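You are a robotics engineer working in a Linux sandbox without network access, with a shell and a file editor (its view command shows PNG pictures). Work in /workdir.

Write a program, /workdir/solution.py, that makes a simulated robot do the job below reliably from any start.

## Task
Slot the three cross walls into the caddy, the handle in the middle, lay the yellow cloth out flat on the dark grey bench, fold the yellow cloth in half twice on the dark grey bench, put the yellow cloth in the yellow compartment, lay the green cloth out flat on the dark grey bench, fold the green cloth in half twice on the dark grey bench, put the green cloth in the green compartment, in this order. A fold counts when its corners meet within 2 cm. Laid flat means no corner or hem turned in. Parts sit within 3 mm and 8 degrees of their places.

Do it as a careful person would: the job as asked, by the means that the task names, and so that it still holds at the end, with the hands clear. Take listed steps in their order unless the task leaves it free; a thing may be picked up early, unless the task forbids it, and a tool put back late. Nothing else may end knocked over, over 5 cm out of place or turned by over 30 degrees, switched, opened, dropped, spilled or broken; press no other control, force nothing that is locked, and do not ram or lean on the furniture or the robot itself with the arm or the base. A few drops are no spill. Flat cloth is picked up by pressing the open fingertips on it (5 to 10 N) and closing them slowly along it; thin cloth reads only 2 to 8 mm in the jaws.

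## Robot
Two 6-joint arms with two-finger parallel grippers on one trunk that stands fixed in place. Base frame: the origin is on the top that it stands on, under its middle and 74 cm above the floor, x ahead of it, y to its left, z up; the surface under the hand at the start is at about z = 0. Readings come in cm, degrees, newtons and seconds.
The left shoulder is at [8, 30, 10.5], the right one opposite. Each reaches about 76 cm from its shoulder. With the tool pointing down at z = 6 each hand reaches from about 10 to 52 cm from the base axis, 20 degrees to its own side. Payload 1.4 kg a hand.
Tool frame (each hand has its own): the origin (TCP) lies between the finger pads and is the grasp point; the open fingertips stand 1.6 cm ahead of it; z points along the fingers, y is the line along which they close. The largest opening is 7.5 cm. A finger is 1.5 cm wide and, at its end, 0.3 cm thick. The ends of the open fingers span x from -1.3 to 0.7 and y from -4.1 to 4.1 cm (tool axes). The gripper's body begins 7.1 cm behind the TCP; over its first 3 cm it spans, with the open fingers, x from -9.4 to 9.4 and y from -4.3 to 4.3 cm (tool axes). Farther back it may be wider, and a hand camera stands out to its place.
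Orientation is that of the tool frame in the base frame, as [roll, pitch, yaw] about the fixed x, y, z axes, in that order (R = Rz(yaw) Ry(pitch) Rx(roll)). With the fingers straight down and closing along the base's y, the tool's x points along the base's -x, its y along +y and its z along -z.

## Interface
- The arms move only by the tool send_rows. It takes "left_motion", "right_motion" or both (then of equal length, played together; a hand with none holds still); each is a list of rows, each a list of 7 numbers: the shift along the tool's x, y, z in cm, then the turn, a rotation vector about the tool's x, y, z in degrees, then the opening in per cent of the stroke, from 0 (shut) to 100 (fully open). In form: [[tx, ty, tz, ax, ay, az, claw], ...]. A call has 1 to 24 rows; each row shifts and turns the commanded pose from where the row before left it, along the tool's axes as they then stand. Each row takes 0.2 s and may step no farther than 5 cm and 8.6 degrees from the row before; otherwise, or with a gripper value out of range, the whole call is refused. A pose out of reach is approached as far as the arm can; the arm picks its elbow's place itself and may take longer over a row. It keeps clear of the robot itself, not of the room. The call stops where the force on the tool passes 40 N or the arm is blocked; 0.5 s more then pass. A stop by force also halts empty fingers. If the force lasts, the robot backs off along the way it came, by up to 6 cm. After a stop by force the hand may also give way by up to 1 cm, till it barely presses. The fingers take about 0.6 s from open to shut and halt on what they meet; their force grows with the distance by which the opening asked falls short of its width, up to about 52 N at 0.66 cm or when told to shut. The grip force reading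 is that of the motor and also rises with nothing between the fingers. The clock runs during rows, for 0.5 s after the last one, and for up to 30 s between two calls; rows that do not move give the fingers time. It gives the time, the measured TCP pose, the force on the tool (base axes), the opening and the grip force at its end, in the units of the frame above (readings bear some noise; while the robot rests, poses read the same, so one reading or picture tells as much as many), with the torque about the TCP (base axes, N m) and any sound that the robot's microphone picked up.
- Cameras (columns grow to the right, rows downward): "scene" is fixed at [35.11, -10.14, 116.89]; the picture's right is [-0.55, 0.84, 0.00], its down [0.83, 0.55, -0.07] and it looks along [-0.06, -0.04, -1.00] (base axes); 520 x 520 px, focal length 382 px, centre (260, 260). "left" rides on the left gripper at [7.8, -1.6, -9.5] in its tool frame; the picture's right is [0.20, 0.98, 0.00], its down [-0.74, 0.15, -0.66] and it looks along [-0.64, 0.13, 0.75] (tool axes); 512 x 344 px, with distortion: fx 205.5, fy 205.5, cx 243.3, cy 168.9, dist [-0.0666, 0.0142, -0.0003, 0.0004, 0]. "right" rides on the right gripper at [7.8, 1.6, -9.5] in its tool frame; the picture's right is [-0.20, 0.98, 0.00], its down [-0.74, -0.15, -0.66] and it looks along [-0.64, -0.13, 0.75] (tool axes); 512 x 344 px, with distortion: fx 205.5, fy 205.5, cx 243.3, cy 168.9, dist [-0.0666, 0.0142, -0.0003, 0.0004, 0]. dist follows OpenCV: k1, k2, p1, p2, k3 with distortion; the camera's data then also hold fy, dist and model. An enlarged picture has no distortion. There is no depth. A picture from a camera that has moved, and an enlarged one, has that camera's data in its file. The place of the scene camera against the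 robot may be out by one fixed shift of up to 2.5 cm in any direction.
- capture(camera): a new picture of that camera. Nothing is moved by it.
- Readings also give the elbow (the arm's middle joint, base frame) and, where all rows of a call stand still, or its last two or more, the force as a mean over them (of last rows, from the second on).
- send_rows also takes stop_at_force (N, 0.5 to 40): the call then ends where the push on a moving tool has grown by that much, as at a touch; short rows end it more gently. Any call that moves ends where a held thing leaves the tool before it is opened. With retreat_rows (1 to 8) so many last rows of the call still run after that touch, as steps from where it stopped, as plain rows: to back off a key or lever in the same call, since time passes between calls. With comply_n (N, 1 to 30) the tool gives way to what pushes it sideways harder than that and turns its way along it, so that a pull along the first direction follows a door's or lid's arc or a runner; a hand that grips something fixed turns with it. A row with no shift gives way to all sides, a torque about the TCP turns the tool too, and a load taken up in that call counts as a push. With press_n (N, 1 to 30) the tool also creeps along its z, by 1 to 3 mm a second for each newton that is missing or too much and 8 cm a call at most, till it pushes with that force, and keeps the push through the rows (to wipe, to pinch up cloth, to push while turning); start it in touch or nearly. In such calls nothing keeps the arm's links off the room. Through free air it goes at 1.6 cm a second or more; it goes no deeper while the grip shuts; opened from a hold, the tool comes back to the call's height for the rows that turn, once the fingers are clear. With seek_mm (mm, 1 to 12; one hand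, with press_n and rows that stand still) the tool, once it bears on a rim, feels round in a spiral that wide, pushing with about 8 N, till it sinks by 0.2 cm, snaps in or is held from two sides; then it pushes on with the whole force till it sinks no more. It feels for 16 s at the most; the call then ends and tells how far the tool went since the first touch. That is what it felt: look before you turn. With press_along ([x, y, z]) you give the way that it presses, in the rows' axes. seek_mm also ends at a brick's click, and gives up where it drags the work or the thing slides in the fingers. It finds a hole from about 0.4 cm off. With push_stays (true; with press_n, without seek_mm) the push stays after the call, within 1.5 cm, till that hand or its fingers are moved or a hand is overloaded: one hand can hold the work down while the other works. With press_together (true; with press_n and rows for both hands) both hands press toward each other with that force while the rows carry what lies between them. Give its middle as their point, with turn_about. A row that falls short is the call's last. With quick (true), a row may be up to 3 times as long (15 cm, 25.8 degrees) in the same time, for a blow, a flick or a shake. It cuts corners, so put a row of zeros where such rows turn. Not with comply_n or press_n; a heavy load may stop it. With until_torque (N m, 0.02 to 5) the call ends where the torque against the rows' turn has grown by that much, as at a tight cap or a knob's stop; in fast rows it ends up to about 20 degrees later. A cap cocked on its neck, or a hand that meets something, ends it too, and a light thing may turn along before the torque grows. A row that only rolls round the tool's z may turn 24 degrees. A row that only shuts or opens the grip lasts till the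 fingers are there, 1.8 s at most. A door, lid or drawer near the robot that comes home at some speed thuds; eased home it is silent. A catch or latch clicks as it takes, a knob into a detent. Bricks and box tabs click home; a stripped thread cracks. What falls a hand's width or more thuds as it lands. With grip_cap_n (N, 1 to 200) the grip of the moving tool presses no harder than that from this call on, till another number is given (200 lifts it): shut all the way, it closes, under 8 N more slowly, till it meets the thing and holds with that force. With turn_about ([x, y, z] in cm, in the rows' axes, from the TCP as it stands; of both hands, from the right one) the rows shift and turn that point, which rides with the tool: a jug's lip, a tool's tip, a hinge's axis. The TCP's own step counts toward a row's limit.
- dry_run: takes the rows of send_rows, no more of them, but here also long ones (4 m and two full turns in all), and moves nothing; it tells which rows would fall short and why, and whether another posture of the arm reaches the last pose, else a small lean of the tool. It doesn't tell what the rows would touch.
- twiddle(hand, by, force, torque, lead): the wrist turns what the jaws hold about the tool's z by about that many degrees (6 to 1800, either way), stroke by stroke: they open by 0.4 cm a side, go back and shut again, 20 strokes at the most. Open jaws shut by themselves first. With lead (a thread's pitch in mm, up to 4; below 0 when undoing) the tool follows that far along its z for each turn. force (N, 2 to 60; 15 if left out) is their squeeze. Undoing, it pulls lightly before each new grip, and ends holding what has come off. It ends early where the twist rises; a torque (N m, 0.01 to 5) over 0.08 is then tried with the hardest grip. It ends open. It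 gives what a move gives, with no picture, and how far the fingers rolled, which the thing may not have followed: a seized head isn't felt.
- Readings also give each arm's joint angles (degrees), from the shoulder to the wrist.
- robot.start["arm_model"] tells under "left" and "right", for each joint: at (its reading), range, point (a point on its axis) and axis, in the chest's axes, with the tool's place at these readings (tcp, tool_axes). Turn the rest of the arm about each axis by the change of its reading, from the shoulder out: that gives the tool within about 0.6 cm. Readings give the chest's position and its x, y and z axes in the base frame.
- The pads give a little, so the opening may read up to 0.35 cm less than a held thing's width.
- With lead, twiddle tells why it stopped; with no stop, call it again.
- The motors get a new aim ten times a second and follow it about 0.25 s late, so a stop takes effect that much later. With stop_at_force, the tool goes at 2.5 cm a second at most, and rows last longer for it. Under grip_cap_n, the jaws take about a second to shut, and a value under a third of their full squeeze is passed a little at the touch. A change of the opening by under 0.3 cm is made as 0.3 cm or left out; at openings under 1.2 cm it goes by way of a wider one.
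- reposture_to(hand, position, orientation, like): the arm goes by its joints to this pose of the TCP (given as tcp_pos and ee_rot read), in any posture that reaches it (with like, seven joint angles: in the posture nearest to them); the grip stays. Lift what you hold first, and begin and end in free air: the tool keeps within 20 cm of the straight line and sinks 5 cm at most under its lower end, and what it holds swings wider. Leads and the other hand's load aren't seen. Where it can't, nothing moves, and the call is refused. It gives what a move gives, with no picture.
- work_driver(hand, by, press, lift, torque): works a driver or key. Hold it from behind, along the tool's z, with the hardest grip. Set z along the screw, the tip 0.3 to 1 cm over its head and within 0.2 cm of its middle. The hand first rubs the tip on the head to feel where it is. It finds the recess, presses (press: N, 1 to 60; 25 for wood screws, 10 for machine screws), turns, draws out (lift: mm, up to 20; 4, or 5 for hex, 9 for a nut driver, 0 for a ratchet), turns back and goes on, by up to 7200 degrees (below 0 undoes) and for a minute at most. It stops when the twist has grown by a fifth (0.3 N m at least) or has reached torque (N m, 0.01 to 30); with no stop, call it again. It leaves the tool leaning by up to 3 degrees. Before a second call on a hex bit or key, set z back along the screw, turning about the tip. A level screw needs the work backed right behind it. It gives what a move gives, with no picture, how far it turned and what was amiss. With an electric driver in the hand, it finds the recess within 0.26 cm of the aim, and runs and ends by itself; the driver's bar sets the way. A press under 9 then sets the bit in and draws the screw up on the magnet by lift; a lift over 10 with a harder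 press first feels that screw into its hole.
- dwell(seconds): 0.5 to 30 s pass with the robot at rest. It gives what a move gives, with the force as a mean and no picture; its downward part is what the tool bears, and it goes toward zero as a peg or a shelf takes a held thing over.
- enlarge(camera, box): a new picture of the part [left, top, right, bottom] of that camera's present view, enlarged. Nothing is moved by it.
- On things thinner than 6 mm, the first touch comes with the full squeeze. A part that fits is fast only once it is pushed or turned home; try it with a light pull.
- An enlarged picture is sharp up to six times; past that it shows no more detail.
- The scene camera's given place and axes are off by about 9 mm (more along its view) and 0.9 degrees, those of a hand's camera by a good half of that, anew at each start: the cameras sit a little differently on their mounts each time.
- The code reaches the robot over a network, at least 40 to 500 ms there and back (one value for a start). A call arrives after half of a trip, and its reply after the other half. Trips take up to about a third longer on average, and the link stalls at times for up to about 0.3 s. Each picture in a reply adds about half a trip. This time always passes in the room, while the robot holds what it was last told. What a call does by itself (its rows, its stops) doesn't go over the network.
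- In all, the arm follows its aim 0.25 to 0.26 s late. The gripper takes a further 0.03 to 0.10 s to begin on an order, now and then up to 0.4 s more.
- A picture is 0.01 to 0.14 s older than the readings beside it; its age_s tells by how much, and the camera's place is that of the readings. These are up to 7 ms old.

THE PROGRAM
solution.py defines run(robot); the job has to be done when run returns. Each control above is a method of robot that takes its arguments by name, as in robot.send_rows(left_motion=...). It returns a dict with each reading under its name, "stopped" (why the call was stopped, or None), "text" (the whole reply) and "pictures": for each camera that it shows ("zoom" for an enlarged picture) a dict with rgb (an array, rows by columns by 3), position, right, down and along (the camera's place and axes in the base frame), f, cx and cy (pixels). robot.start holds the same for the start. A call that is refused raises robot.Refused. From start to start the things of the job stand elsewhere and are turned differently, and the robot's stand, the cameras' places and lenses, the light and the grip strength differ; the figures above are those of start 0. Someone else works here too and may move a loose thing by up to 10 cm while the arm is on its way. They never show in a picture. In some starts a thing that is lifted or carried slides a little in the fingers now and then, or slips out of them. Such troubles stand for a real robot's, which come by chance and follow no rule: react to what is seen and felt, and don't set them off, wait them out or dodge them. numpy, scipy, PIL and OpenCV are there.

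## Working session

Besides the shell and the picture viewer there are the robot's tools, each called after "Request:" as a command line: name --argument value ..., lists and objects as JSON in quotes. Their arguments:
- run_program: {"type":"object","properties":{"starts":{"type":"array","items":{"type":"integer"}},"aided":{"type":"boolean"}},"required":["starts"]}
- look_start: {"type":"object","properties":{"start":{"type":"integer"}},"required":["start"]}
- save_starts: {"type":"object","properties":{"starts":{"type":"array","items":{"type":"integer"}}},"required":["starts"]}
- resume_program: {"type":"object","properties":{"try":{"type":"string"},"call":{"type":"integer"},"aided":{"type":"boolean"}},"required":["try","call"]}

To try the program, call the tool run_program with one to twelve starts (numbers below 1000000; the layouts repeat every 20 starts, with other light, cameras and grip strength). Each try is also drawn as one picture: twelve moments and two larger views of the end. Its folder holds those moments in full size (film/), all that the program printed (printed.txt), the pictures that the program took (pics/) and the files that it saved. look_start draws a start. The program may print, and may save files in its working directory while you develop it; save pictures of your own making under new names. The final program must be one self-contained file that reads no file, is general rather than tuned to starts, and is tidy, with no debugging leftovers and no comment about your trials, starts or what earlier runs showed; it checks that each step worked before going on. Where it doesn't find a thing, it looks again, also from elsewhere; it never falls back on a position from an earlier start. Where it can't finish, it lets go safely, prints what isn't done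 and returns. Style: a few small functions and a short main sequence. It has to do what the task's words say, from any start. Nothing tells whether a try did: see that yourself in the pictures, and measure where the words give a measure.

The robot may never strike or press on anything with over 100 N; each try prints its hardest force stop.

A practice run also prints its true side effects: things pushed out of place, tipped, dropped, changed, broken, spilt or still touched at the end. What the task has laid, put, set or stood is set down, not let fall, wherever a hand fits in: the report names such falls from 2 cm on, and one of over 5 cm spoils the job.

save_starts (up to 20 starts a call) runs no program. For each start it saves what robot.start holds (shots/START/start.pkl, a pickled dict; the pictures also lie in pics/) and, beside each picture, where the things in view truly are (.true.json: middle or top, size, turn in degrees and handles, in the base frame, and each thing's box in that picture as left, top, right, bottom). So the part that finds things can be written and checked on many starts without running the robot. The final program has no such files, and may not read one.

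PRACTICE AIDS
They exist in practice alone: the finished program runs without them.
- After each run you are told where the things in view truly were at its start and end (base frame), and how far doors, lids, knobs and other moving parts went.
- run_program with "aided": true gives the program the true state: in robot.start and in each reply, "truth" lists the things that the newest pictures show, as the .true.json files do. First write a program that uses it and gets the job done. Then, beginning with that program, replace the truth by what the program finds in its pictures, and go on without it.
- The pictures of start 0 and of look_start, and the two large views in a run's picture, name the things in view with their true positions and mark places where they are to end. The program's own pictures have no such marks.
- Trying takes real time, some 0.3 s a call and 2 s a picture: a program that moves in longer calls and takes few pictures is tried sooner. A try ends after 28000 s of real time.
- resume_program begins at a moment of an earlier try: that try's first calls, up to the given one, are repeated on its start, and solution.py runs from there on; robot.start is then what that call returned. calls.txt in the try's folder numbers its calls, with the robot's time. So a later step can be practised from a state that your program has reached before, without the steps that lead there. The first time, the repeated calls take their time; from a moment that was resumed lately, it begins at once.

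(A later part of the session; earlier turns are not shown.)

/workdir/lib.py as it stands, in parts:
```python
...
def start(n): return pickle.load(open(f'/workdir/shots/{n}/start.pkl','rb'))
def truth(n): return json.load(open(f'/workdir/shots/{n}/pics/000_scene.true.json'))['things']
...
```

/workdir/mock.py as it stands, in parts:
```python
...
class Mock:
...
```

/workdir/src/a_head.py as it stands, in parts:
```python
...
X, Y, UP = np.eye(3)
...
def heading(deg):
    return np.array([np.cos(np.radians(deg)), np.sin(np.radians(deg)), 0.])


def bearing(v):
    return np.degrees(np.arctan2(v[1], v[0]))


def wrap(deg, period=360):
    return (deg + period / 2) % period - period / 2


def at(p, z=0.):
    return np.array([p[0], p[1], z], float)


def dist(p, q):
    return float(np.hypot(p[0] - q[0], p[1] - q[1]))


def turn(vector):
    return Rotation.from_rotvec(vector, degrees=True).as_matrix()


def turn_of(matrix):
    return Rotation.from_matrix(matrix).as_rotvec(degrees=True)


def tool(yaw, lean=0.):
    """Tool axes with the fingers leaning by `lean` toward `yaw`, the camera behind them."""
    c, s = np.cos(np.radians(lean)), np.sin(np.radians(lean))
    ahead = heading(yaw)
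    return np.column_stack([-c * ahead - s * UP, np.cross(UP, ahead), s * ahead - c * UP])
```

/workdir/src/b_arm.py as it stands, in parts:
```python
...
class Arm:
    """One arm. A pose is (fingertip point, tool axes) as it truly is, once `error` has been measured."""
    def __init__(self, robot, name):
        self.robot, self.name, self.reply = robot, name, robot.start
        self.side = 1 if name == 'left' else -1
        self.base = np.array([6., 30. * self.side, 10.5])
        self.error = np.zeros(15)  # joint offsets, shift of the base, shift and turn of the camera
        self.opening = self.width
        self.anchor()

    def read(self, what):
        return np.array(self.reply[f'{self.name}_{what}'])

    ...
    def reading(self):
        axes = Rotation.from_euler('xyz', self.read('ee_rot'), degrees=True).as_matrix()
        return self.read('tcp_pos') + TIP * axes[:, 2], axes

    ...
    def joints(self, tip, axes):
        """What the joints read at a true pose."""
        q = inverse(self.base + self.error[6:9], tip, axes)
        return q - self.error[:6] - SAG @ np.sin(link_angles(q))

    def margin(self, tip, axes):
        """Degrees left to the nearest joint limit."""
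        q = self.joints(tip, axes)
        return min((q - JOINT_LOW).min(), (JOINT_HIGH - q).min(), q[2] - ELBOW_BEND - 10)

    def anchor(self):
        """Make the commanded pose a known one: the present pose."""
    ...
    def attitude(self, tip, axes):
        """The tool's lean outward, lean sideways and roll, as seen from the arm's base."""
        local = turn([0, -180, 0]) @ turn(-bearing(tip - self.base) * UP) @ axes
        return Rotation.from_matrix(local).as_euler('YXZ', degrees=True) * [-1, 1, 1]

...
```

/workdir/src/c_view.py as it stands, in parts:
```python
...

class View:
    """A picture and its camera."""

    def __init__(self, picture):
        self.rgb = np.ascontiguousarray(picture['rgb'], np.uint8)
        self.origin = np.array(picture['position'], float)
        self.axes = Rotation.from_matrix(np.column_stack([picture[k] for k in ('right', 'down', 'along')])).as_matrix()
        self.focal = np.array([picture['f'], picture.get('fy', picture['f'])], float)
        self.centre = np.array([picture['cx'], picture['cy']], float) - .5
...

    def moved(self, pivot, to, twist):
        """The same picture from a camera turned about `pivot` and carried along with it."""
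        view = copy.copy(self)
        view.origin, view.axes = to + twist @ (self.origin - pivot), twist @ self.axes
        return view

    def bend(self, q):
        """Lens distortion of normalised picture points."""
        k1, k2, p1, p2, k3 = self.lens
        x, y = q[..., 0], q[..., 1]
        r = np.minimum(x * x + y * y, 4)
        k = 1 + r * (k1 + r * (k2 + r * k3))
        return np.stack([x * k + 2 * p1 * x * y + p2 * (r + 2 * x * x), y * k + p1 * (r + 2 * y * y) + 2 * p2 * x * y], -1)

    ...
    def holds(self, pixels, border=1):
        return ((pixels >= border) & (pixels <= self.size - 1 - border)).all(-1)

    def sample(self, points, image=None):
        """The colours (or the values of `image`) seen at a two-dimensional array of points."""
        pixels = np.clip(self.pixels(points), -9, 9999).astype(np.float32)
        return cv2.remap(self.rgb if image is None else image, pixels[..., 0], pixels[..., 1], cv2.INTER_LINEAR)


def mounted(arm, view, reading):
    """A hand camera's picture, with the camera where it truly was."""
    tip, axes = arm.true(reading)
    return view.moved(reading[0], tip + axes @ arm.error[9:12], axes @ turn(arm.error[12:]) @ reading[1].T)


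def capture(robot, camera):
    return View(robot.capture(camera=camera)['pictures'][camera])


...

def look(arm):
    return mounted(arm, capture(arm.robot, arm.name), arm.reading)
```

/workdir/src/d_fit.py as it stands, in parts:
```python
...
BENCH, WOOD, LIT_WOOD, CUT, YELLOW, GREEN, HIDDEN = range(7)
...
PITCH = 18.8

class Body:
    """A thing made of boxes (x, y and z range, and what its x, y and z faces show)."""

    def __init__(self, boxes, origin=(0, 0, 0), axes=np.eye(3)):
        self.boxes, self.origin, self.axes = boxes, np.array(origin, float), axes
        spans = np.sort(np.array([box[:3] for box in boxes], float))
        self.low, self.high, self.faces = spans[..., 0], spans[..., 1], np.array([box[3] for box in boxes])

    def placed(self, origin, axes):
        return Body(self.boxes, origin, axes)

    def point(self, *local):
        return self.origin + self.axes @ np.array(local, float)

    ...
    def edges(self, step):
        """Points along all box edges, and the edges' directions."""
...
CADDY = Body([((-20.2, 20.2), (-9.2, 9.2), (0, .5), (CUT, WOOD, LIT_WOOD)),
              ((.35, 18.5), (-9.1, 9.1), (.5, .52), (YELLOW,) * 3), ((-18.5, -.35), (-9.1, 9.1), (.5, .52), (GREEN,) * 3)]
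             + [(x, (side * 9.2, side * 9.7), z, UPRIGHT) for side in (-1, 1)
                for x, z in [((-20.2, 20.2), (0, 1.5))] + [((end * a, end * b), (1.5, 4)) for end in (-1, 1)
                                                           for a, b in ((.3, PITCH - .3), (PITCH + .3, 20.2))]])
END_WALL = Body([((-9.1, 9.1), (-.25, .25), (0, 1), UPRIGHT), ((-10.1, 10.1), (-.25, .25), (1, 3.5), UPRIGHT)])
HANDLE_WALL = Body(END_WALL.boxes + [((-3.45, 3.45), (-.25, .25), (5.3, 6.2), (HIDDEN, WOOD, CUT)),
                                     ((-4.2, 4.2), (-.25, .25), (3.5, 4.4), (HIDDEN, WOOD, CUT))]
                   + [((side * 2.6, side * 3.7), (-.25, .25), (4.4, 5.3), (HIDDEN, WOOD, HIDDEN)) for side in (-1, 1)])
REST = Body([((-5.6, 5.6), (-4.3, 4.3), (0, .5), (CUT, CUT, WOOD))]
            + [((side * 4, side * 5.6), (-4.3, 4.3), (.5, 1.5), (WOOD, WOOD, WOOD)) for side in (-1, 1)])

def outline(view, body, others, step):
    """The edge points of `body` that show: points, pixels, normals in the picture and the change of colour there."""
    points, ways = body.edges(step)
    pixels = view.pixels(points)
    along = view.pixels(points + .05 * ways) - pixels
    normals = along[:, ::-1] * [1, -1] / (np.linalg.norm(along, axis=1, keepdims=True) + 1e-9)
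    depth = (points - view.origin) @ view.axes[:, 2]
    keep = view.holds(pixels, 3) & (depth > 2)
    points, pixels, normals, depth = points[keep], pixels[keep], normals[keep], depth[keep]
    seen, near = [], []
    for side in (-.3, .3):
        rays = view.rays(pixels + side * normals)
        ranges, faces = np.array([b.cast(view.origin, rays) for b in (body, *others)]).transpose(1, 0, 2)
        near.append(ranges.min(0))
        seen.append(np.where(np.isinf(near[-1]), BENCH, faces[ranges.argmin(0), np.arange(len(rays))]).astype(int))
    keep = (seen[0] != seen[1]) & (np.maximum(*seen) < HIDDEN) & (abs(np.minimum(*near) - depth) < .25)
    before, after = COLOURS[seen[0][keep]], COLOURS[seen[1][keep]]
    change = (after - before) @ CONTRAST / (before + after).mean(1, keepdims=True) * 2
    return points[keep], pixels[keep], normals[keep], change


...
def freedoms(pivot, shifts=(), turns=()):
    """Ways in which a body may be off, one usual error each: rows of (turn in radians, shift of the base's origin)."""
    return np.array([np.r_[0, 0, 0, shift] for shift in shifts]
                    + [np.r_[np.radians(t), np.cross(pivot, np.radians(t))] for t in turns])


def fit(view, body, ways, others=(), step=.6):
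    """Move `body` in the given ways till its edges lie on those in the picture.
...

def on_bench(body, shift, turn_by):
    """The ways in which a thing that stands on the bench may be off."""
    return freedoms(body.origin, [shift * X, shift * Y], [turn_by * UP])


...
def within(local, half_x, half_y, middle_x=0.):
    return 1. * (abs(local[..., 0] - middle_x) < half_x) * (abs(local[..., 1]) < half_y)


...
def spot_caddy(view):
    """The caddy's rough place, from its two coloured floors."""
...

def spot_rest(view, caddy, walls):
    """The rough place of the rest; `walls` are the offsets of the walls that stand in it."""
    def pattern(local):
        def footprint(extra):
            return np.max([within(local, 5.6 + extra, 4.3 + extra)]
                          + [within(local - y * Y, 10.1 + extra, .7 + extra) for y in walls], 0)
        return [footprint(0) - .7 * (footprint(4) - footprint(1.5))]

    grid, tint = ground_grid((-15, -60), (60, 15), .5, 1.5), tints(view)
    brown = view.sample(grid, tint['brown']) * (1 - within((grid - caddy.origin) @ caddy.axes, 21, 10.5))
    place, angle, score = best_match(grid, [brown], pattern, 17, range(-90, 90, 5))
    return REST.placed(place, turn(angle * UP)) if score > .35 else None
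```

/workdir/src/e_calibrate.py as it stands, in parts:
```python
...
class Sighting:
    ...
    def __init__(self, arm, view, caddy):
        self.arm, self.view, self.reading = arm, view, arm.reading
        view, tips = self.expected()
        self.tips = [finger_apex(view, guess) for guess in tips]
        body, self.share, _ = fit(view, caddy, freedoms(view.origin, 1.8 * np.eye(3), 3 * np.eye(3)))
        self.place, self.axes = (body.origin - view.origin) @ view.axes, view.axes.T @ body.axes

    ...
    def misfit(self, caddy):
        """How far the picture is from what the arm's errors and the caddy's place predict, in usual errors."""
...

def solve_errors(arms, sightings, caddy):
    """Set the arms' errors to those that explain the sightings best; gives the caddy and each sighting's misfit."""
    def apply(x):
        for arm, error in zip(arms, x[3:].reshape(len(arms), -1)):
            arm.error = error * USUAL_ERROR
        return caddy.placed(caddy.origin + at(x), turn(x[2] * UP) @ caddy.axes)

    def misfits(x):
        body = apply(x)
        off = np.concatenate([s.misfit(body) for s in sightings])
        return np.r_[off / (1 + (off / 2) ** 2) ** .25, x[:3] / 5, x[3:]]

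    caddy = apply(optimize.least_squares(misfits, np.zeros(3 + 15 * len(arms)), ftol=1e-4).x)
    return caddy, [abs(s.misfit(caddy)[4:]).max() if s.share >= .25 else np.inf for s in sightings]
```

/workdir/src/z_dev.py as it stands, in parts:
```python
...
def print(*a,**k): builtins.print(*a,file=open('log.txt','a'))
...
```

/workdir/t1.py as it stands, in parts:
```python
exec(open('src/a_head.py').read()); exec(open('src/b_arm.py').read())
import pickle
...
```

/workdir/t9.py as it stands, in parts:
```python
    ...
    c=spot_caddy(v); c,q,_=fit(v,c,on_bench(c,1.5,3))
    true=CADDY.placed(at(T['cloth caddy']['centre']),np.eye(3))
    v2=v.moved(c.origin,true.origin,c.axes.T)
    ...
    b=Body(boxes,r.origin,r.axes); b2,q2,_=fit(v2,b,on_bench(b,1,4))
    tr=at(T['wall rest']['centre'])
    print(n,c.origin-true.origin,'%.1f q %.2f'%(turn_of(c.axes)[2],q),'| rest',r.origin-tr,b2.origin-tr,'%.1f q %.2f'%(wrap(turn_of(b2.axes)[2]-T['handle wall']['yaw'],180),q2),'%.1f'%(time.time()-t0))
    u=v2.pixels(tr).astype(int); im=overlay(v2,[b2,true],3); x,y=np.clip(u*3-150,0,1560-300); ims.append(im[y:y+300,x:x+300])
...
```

View /workdir/v/m.png

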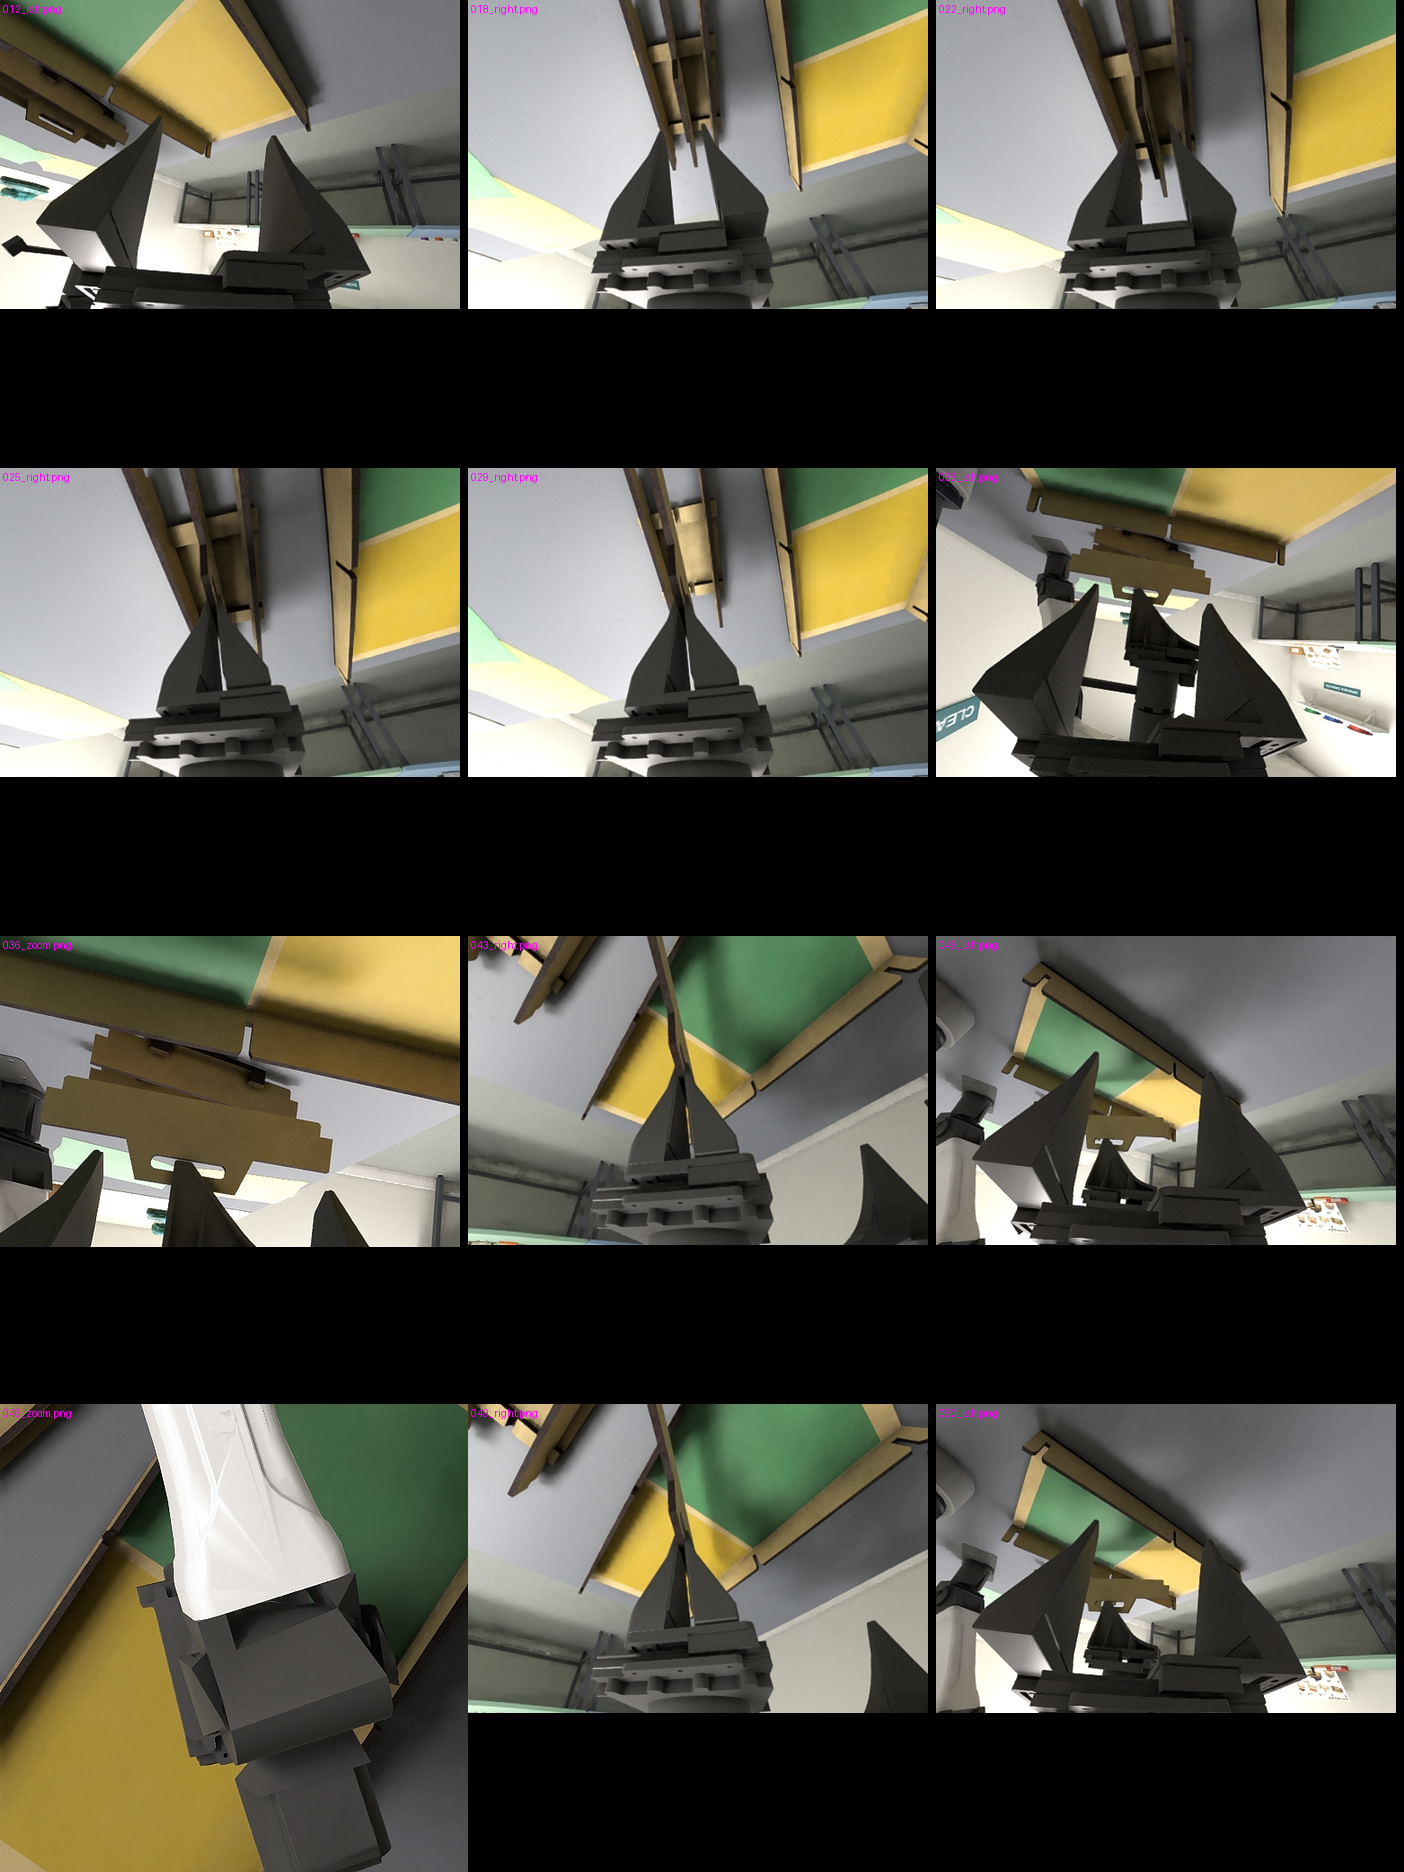

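```bash
cd /workdir; mkdir -p old/src2; cp src/*.py old/src2/
python3 - <<'E'
import re
def sub(f,a,b,n=1):
    s=open(f).read(); assert s.count(a)>=1,(f,a); open(f,'w').write(s.replace(a,b) if n==0 else s.replace(a,b,n))
open('src/a_head.py','a').write('''

ORIGIN = np.zeros(3), np.eye(3)


def carried(pose, start, end):
    """Where a pose (point, axes) gets to when it rides along from pose `start` to pose `end`."""
    twist = end[1] @ start[1].T
    return end[0] + twist @ (pose[0] - start[0]), twist @ pose[1]


def raised(pose, by):
    return pose[0] + by * UP, pose[1]


class Placed:
    """Something with an `origin` and `axes`."""

    @property
    def pose(self):
        return self.origin, self.axes

    def placed(self, origin, axes):
        other = copy.copy(self)
        other.origin, other.axes = np.array(origin, float), axes
        return other

    def carried(self, start, end):
        return self.placed(*carried(self.pose, start, end))
''')
f='src/c_view.py'
sub(f,'class View:','class View(Placed):')
s=open(f).read(); i=s.index('    def moved('); j=s.index('    def bend('); open(f,'w').write(s[:i]+s[j:])
sub(f,'''    return view.moved(reading[0], tip + axes @ arm.error[9:12], axes @ turn(arm.error[12:]) @ reading[1].T)''',
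'''    return view.carried(reading, (tip + axes @ arm.error[9:12], axes @ turn(arm.error[12:])))''')
sub(f,'''def look(arm):
    return mounted(arm, capture(arm.robot, arm.name), arm.reading)
''','''def look(arm):
    return mounted(arm, capture(arm.robot, arm.name), arm.reading)


def viewpoint(arm, points, toward, height=13):
    """A pose on the arm's own side from which its camera shows the points, looking about `toward`."""
    middle, found = points.mean(0), []
    for radius, angle, lean, skew in itertools.product(range(20, 46, 5), range(-110, 111, 10), (-15, 0, 15), (-20, 0, 20)):
        tip = at(arm.base + radius * heading(angle), height)
        if tip[1] * arm.side < 13 or dist(tip, (0, 0)) < 22:
            continue
        pose = tip, tool(bearing(middle - tip) + skew, lean)
        view = arm.eye.carried(ORIGIN, pose)
        pixels, way = view.pixels(points), middle - view.origin
        shown = view.holds(pixels, 10) & (pixels[:, 1] < 125 + abs(pixels[:, 0] - view.centre[0]) ** 2 / 500)
        found.append((shown.mean() - abs(wrap(bearing(way) - toward)) / 120 - np.linalg.norm(way) / 100, len(found), pose))
    return next(pose for _, _, pose in sorted(found, reverse=True) if arm.margin(*pose) > 4)
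''')
f='src/b_arm.py'
sub(f,'''        self.opening = self.width
        self.anchor()''','''        self.opening = self.width
        self.eye = View(robot.start['pictures'][name]).carried(self.reading, ORIGIN)
        self.anchor()''')
f='src/d_fit.py'
sub(f,'class Body:','class Body(Placed):')
sub(f,'''    def __init__(self, boxes, origin=(0, 0, 0), axes=np.eye(3)):
        self.boxes, self.origin, self.axes = boxes, np.array(origin, float), axes
''','''    def __init__(self, boxes):
        self.boxes, (self.origin, self.axes) = boxes, ORIGIN
''')
sub(f,'''    def placed(self, origin, axes):
        return Body(self.boxes, origin, axes)

''','')
sub(f,'''

def outline(''','''PLACES = {-3.2: END_WALL, 0: HANDLE_WALL, 3.2: END_WALL}


def rest_with(places):
    """The rest with walls standing at these places across it."""
    return Body(REST.boxes + [(x, np.add(y, place), np.add(z, .5), faces)
                              for place in places for x, y, z, faces in PLACES[place].boxes])


def hand_of(arm):
    """The gripper, as something that hides what is behind it."""
    half = arm.width / 2
    return Body([((back, .9), (side * (half - .1), side * (half + thick)), z, (HIDDEN,) * 3) for side in (-1, 1)
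                 for back, thick, z in ((-1.5, .9, (-2, .2)), (-2.2, 1.5, (-4.5, -2)), (-4, 2.6, (-9, -4.5)))]
                + [((-4.5, 1.5), (-5.5, 5.5), (-20, -8.5), (HIDDEN,) * 3)]).placed(*arm.pose)


def outline(''')
sub(f,'''    brown = view.sample(grid, tint['brown']) * (1 - within((grid - caddy.origin) @ caddy.axes, 21, 10.5))
''','''    cloth = ndimage.binary_dilation(ndimage.binary_opening(view.sample(grid, tint['yellow']) > .5, np.ones((19, 19))), iterations=12)
    brown = view.sample(grid, tint['brown']) * ~cloth * (1 - within((grid - caddy.origin) @ caddy.axes, 21, 10.5))
''')
sub(f,'''def spot_rest(view, caddy, walls):
    """The rough place of the rest; `walls` are the offsets of the walls that stand in it."""''','''def spot_rest(view, caddy, walls):
    """The rough place of the rest, in which walls stand at these places."""''')
sub(f,"return REST.placed(place, turn(angle * UP))","return rest_with(walls).placed(place, turn(angle * UP))")
sub(f,'''def on_bench(body, shift, turn_by):
    """The ways in which a thing that stands on the bench may be off."""
    return freedoms(body.origin, [shift * X, shift * Y], [turn_by * UP])
''','''def on_bench(body, shift, turn_by, rise=0., tilt=0.):
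    """The ways in which a thing that stands on the bench may seem to be off."""
    return freedoms(body.origin, np.diag([shift, shift, rise]), np.diag([tilt, tilt, turn_by]))


def upright(body):
    return body.placed(at(body.origin), turn(bearing(body.axes[:, 0]) * UP))
''')
f='src/e_calibrate.py'
sub(f,'''freedoms(view.origin, 1.8 * np.eye(3), 3 * np.eye(3)))''','''freedoms(view.origin, 1.8 * np.eye(3), 3 * np.eye(3)), [hand_of(arm)])''')
sub(f,'''def solve_errors(arms, sightings, caddy):
    """Set the arms' errors to those that explain the sightings best; gives the caddy and each sighting's misfit."""
''','''def agree_on_tips(sightings):
    """Give the sightings of one hand the pixel of each fingertip that most of them bear out."""
    for k in range(2):
        seen = [s.tips[k] for s in sightings if s.tips[k] is not None]
        usual = min(seen, key=lambda p: sum(dist(p, q) for q in seen), default=None)
        for sighting in sightings:
            sighting.tips[k] = usual


def solve_errors(arms, sightings, caddy):
    """Set the arms' errors to those that explain the sightings best; gives the caddy and each sighting's misfit."""
    for arm in arms:
        agree_on_tips([s for s in sightings if s.arm is arm])

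''')
E
cat > t10.py <<'E'
from lib import *
import time, mock
for n in range(20):
    rb=mock.Mock(n); T={t['name']:t for t in truth(n)}; R=Arm(rb,'right'); L=Arm(rb,'left')
    cad=CADDY.placed(at(T['cloth caddy']['centre']),np.eye(3))
    v=View(rb.start['pictures']['scene']); c=spot_caddy(v); c,q,_=fit(v,c,on_bench(c,1.5,3,1.5,.6)); v2=v.carried(c.pose,cad.pose)
    r=spot_rest(v2,cad,(-3.2,0,3.2)); r2,q2,_=fit(v2,r,on_bench(r,1,4)); tr=at(T['wall rest']['centre'])
    print(n,c.origin-cad.origin,turn_of(c.axes),'rest',r2.origin-tr,round(q2,2),end=' | ')
    if n in (0,1,2):
        pts=cad.edges(4)[0]
        for a in (R,L):
            for tw in (40,85,125):
                t=time.time(); p=viewpoint(a,pts,-a.side*tw); print('\n   ',a.name,tw,p[0],a.attitude(*p),a.joints(*p),time.time()-t,end='')
    rest=REST.placed(tr,turn(T['handle wall']['yaw']*UP))
    for sx in (0,PITCH,-PITCH):
      for pl in ((0,) if sx==0 else (-3.2,3.2)):
        res=None
        for lean,off in sorted(itertools.product(range(0,50,5),(0,-2,-3,-4,-5)),key=lambda g:g[0]-3*g[1]):
            for f1,f2 in itertools.product((0,180),(90,-90)):
                g=(np.array([off,0,3.6 if sx==0 else 1.8]),tool(0,lean))
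                ws=[(rest.point(0,pl,.5),rest.axes@turn(f1*UP)),(cad.point(sx,0,.5),turn(f2*UP))]
                if all(R.margin(*raised(carried(g,ORIGIN,w),h))>5 for w in ws for h in (0,7.5)): res=(lean,off,f2);break
            if res: break
        print(res,end=' ')
    print()
E
python3 t10.py
```

```text
0 [-0.87  0.01  0.81] [-0.2   0.05 -1.08] rest [ 0.09 -0.2   0.  ] 0.43 | 
    right 40 [ 18.86 -14.68  13.  ] [14.73  2.84 10.67] [ 50.26 -20.64 115.89  69.86  -2.91  10.93] 0.19837331771850586
    right 85 [ 31.98 -15.    13.  ] [ 11.13 -10.12 -41.75] [ 29.39   2.33  96.43  70.01  10.23 -42.36] 0.1978907585144043
    right 125 [ 38.89 -18.03  13.  ] [  5.6  -13.94 -67.85] [ 19.28  15.52  80.8   78.05  14.01 -68.59] 0.20628619194030762
    left 40 [25.15 13.93 13.  ] [14.95 -1.23 -4.59] [-40.09  -9.84 108.07  66.63   1.25  -4.68] 0.21841740608215332
    left 85 [34.19 19.74 13.  ] [ 7.02 13.29 61.81] [-19.2    3.79  94.69  74.5  -13.38  62.63] 0.24531960487365723
    left 125 [31.98 15.   13.  ] [ 1.1  14.96 85.75] [-29.11   5.89  92.29  80.81 -14.98  86.67] 0.19559359550476074(15, 0, 90) (45, 0, 90) (45, 0, 90) (0, 0, 90) (0, 0, 90) 
1 [-0.97  0.26  3.75] [-0.8   0.3   0.35] rest [ 0.03 -0.04 -0.  ] 0.4 | 
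    right 40 [ 18.86 -14.68  13.  ] [14.73  2.84 10.67] [ 50.26 -20.64 115.89  69.86  -2.91  10.93] 0.191361665725708
    right 85 [ 31.98 -15.    13.  ] [ 11.13 -10.12 -41.75] [ 29.39   2.33  96.43  70.01  10.23 -42.36] 0.19380521774291992
    right 125 [ 38.89 -18.03  13.  ] [  5.6  -13.94 -67.85] [ 19.28  15.52  80.8   78.05  14.01 -68.59] 0.19618916511535645
    left 40 [25.15 13.93 13.  ] [14.95 -1.23 -4.59] [-40.09  -9.84 108.07  66.63   1.25  -4.68] 0.18914532661437988
    left 85 [31.98 15.   13.  ] [ 6.25 13.67 65.15] [-29.18   4.07  94.37  75.34 -13.75  65.99] 0.19832754135131836
    left 125 [31.98 15.   13.  ] [ 1.1  14.96 85.75] [-29.11   5.89  92.29  80.81 -14.98  86.67] 0.20204639434814453(15, 0, 90) (45, 0, 90) (45, 0, 90) (0, 0, 90) (0, 0, 90) 
2 [ 0.64 -0.03  1.1 ] [-0.07 -0.46 -0.06] rest [-0.08 -0.19  0.  ] 0.43 | 
    right 40 [ 18.86 -14.68  13.  ] [15.   -0.13 -0.49] [ 49.99 -20.74 115.97  69.6    0.13  -0.5 ] 0.20650339126586914
    right 85 [ 25.15 -13.93  13.  ] [ 13.37  -6.86 -26.69] [ 39.5   -9.27 107.48  68.3    6.98 -27.19] 0.19776368141174316
    right 125 [ 31.98 -15.    13.  ] [  8.46 -12.43 -55.34] [ 29.25   3.28  95.3   72.93  12.54 -56.1 ] 0.19454336166381836
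    left 40 [18.86 14.68 13.  ] [13.94  5.59 21.42] [-49.48 -20.35 115.64  70.65  -5.71  21.93] 0.1978447437286377
    left 85 [27.65 17.5  13.  ] [10.2  11.06 46.84] [-29.19  -8.14 106.33  71.6  -11.2   47.65] 0.21038603782653809
    left 125 [31.98 15.   13.  ] [-0.59 14.99 92.27] [-29.11   6.48  91.62  82.57 -14.98  93.19] 0.19051790237426758(10, 0, 90) (30, 0, 90) (30, 0, 90) (0, 0, 90) (0, 0, 90) 
3 [-1.42 -0.53  2.32] [-0.59  0.1  -0.08] rest [ 0.18 -0.06  0.  ] 0.44 | (15, 0, 90) (45, 0, 90) (45, 0, 90) (0, 0, 90) (0, 0, 90) 
4 [-0.   -1.48  1.22] [-0.16  0.07 -0.25] rest [-0.11 -0.03  0.  ] 0.27 | (10, 0, 90) (30, 0, 90) (30, 0, 90) (0, 0, 90) (0, 0, 90) 
5 [ 0.26 -0.46  2.34] [ 0.    0.22 -0.51] rest [-0.06  0.06  0.  ] 0.27 | (10, 0, 90) (30, 0, 90) (30, 0, 90) (0, 0, 90) (0, 0, 90) 
6 [3.22 1.03 1.79] [ 0.73 -0.62 -1.42] rest [-0.03 -0.04 -0.  ] 0.55 | (10, 0, 90) (30, 0, 90) (30, 0, 90) (0, 0, 90) (0, 0, 90) 
7 [-0.73  1.19  1.34] [0.17 0.15 0.03] rest [-0.   -0.07  0.  ] 0.31 | (10, 0, 90) (30, 0, 90) (30, 0, 90) (0, 0, 90) (0, 0, 90) 
8 [-0.4  -0.78  4.85] [-0.54 -0.15  0.18] rest [ 0.01 -0.08  0.  ] 0.41 | (10, 0, 90) (30, 0, 90) (30, 0, 90) (0, 0, 90) (0, 0, 90) 
9 [ 0.72 -0.15  2.4 ] [ 0.01 -0.06  0.63] rest [ 0.05 -0.1   0.  ] 0.43 | (10, 0, 90) (30, 0, 90) (30, 0, 90) (0, 0, 90) (0, 0, 90) 
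10 [-0.17  0.44  3.  ] [-0.11 -0.23  0.11] rest [-0.03 -0.07  0.  ] 0.35 | (10, 0, 90) (30, 0, 90) (30, 0, 90) (0, 0, 90) (0, 0, 90) 
11 [-2.57  0.53  2.11] [0.25 0.46 0.39] rest [-0.   -0.08  0.  ] 0.35 | (15, 0, 90) (45, 0, 90) (45, 0, 90) (0, 0, 90) (0, 0, 90) 
12 [-2.07 -0.83  2.05] [-0.52  0.04  0.5 ] rest [ 0.08 -0.12  0.  ] 0.29 | (10, 0, 90) (30, 0, 90) (30, 0, 90) (0, 0, 90) (0, 0, 90) 
13 [0.02 1.22 1.25] [-0.06 -0.05 -0.77] rest [ 0.04  0.13 -0.  ] 0.32 | (15, 0, 90) (45, 0, 90) (45, 0, 90) (0, 0, 90) (0, 0, 90) 
14 [-0.09  0.15  1.58] [-0.46  0.1   0.29] rest [-0.02 -0.03  0.  ] 0.33 | (10, 0, 90) (30, 0, 90) (30, 0, 90) (0, 0, 90) (0, 0, 90) 
15 [-0.7   0.75  1.3 ] [-0.19  0.08 -0.89] rest [0.16 0.   0.  ] 0.33 | (15, 0, 90) (45, 0, 90) (45, 0, 90) (0, 0, 90) (0, 0, 90) 
16 [ 1.14 -0.92  2.33] [-0.42 -0.45 -0.06] rest [  8.95 -41.14   0.  ] 0.04 | (15, 0, 90) (45, 0, 90) (45, 0, 90) (0, 0, 90) (0, 0, 90) 
17 [0.72 0.42 2.26] [0.39 0.13 0.36] rest [ 0.03 -0.05 -0.  ] 0.5 | (15, 0, 90) (45, 0, 90) (45, 0, 90) (0, 0, 90) (0, 0, 90) 
18 [-0.97  0.48  0.83] [0.   0.03 0.45] rest [ 0.11 -0.13  0.  ] 0.46 | (10, 0, 90) (30, 0, 90) (30, 0, 90) (0, 0, 90) (0, 0, 90) 
19 [-1.18 -1.22  2.95] [-0.24  0.06 -0.65] rest [-0.03 -0.1  -0.  ] 0.42 | (10, 0, 90) (30, 0, 90) (30, 0, 90) (0, 0, 90) (0, 0, 90) 
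```

```bash
cd /workdir; cat > t10.py <<'E'
from lib import *
import time, mock
for n in range(20):
    rb=mock.Mock(n); T={t['name']:t for t in truth(n)}; R=Arm(rb,'right'); L=Arm(rb,'left')
    cad=CADDY.placed(at(T['cloth caddy']['centre']),np.eye(3))
    rest=REST.placed(at(T['wall rest']['centre']),turn(T['handle wall']['yaw']*UP))
    print(n,cad.origin[0],rest.origin[:2],wrap(T['handle wall']['yaw'],180),end=' ')
    for sx in (PITCH,):
      for pl in ((0,) if sx==0 else (-3.2,3.2)):
        res=None
        for lean,off in sorted(itertools.product(range(0,41,5),(0,-2,-3,-4,-5)),key=lambda g:g[0]-2*g[1]):
            for f1,f2 in itertools.product((0,180),(90,-90)):
                g=(np.array([off,0,3.6 if sx==0 else 1.8]),tool(0,lean))
                ws=[(rest.point(0,pl,.5),rest.axes@turn(f1*UP)),(cad.point(sx,0,.5),turn(f2*UP))]
                if all(R.margin(*raised(carried(g,ORIGIN,w),h))>4 for w in ws for h in (0,5.5)): 
                    p=carried(g,ORIGIN,ws[0]); res=(lean,off,round(dist(R.eye.carried(ORIGIN,p).origin,R.base),1));break
            if res: break
        print(res,end=' ')
    print()
E
python3 t10.py
```

```text
0 31.0 [ 28.1 -15.3] -15.0 (40, 0, 25.2) (40, 0, 18.9) 
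1 31.0 [ 20.5 -15.6] -25.0 (40, 0, 24.7) (40, 0, 18.6) 
2 26.0 [ 31.1 -23.4] -23.0 (20, -3, 21.6) (20, -3, 15.6) 
3 31.0 [ 27.4 -16.2] -18.0 (40, 0, 24.8) (40, 0, 18.4) 
4 26.0 [ 23.1 -24. ] 37.0 (20, -3, 3.3) (20, -3, 7.8) 
5 26.0 [ 30.7 -18.9] 37.0 (20, -3, 12.4) (20, -3, 14.5) 
6 26.0 [ 26.8 -19.7] -15.0 (20, -3, 20.5) (20, -3, 14.2) 
7 26.0 [ 25.5 -15.1] 35.0 (20, -3, 12.0) (20, -3, 10.4) 
8 26.0 [ 21.5 -15. ] 23.0 (20, -3, 13.9) (20, -3, 8.6) 
9 26.0 [ 23.4 -14.6] 4.0 (20, -3, 19.4) (20, -3, 13.3) 
10 26.0 [ 29.7 -19.9] -6.0 (20, -3, 19.3) (20, -3, 13.8) 
11 31.0 [ 31.6 -17.5] -4.0 (40, 0, 22.4) (40, 0, 17.2) 
12 26.0 [ 29.8 -25.2] 23.0 (20, -3, 9.7) (20, -3, 11.7) 
13 31.0 [ 29.  -16.1] 29.0 (40, 0, 15.0) (40, 0, 13.8) 
14 26.0 [ 26.2 -16.1] 28.0 (20, -3, 12.8) (20, -3, 10.3) 
15 31.0 [ 33.3 -16.8] 9.0 (40, 0, 21.0) (40, 0, 17.5) 
16 31.0 [ 34.1 -14.7] -18.0 (40, 0, 29.4) (40, 0, 23.4) 
17 31.0 [ 24.7 -14.3] -4.0 (40, 0, 22.3) (40, 0, 16.1) 
18 26.0 [ 25.2 -13.7] 8.0 (20, -3, 19.6) (20, -3, 13.9) 
19 26.0 [ 29.1 -21.5] -33.0 (20, -3, 24.6) (20, -3, 18.2) 
```

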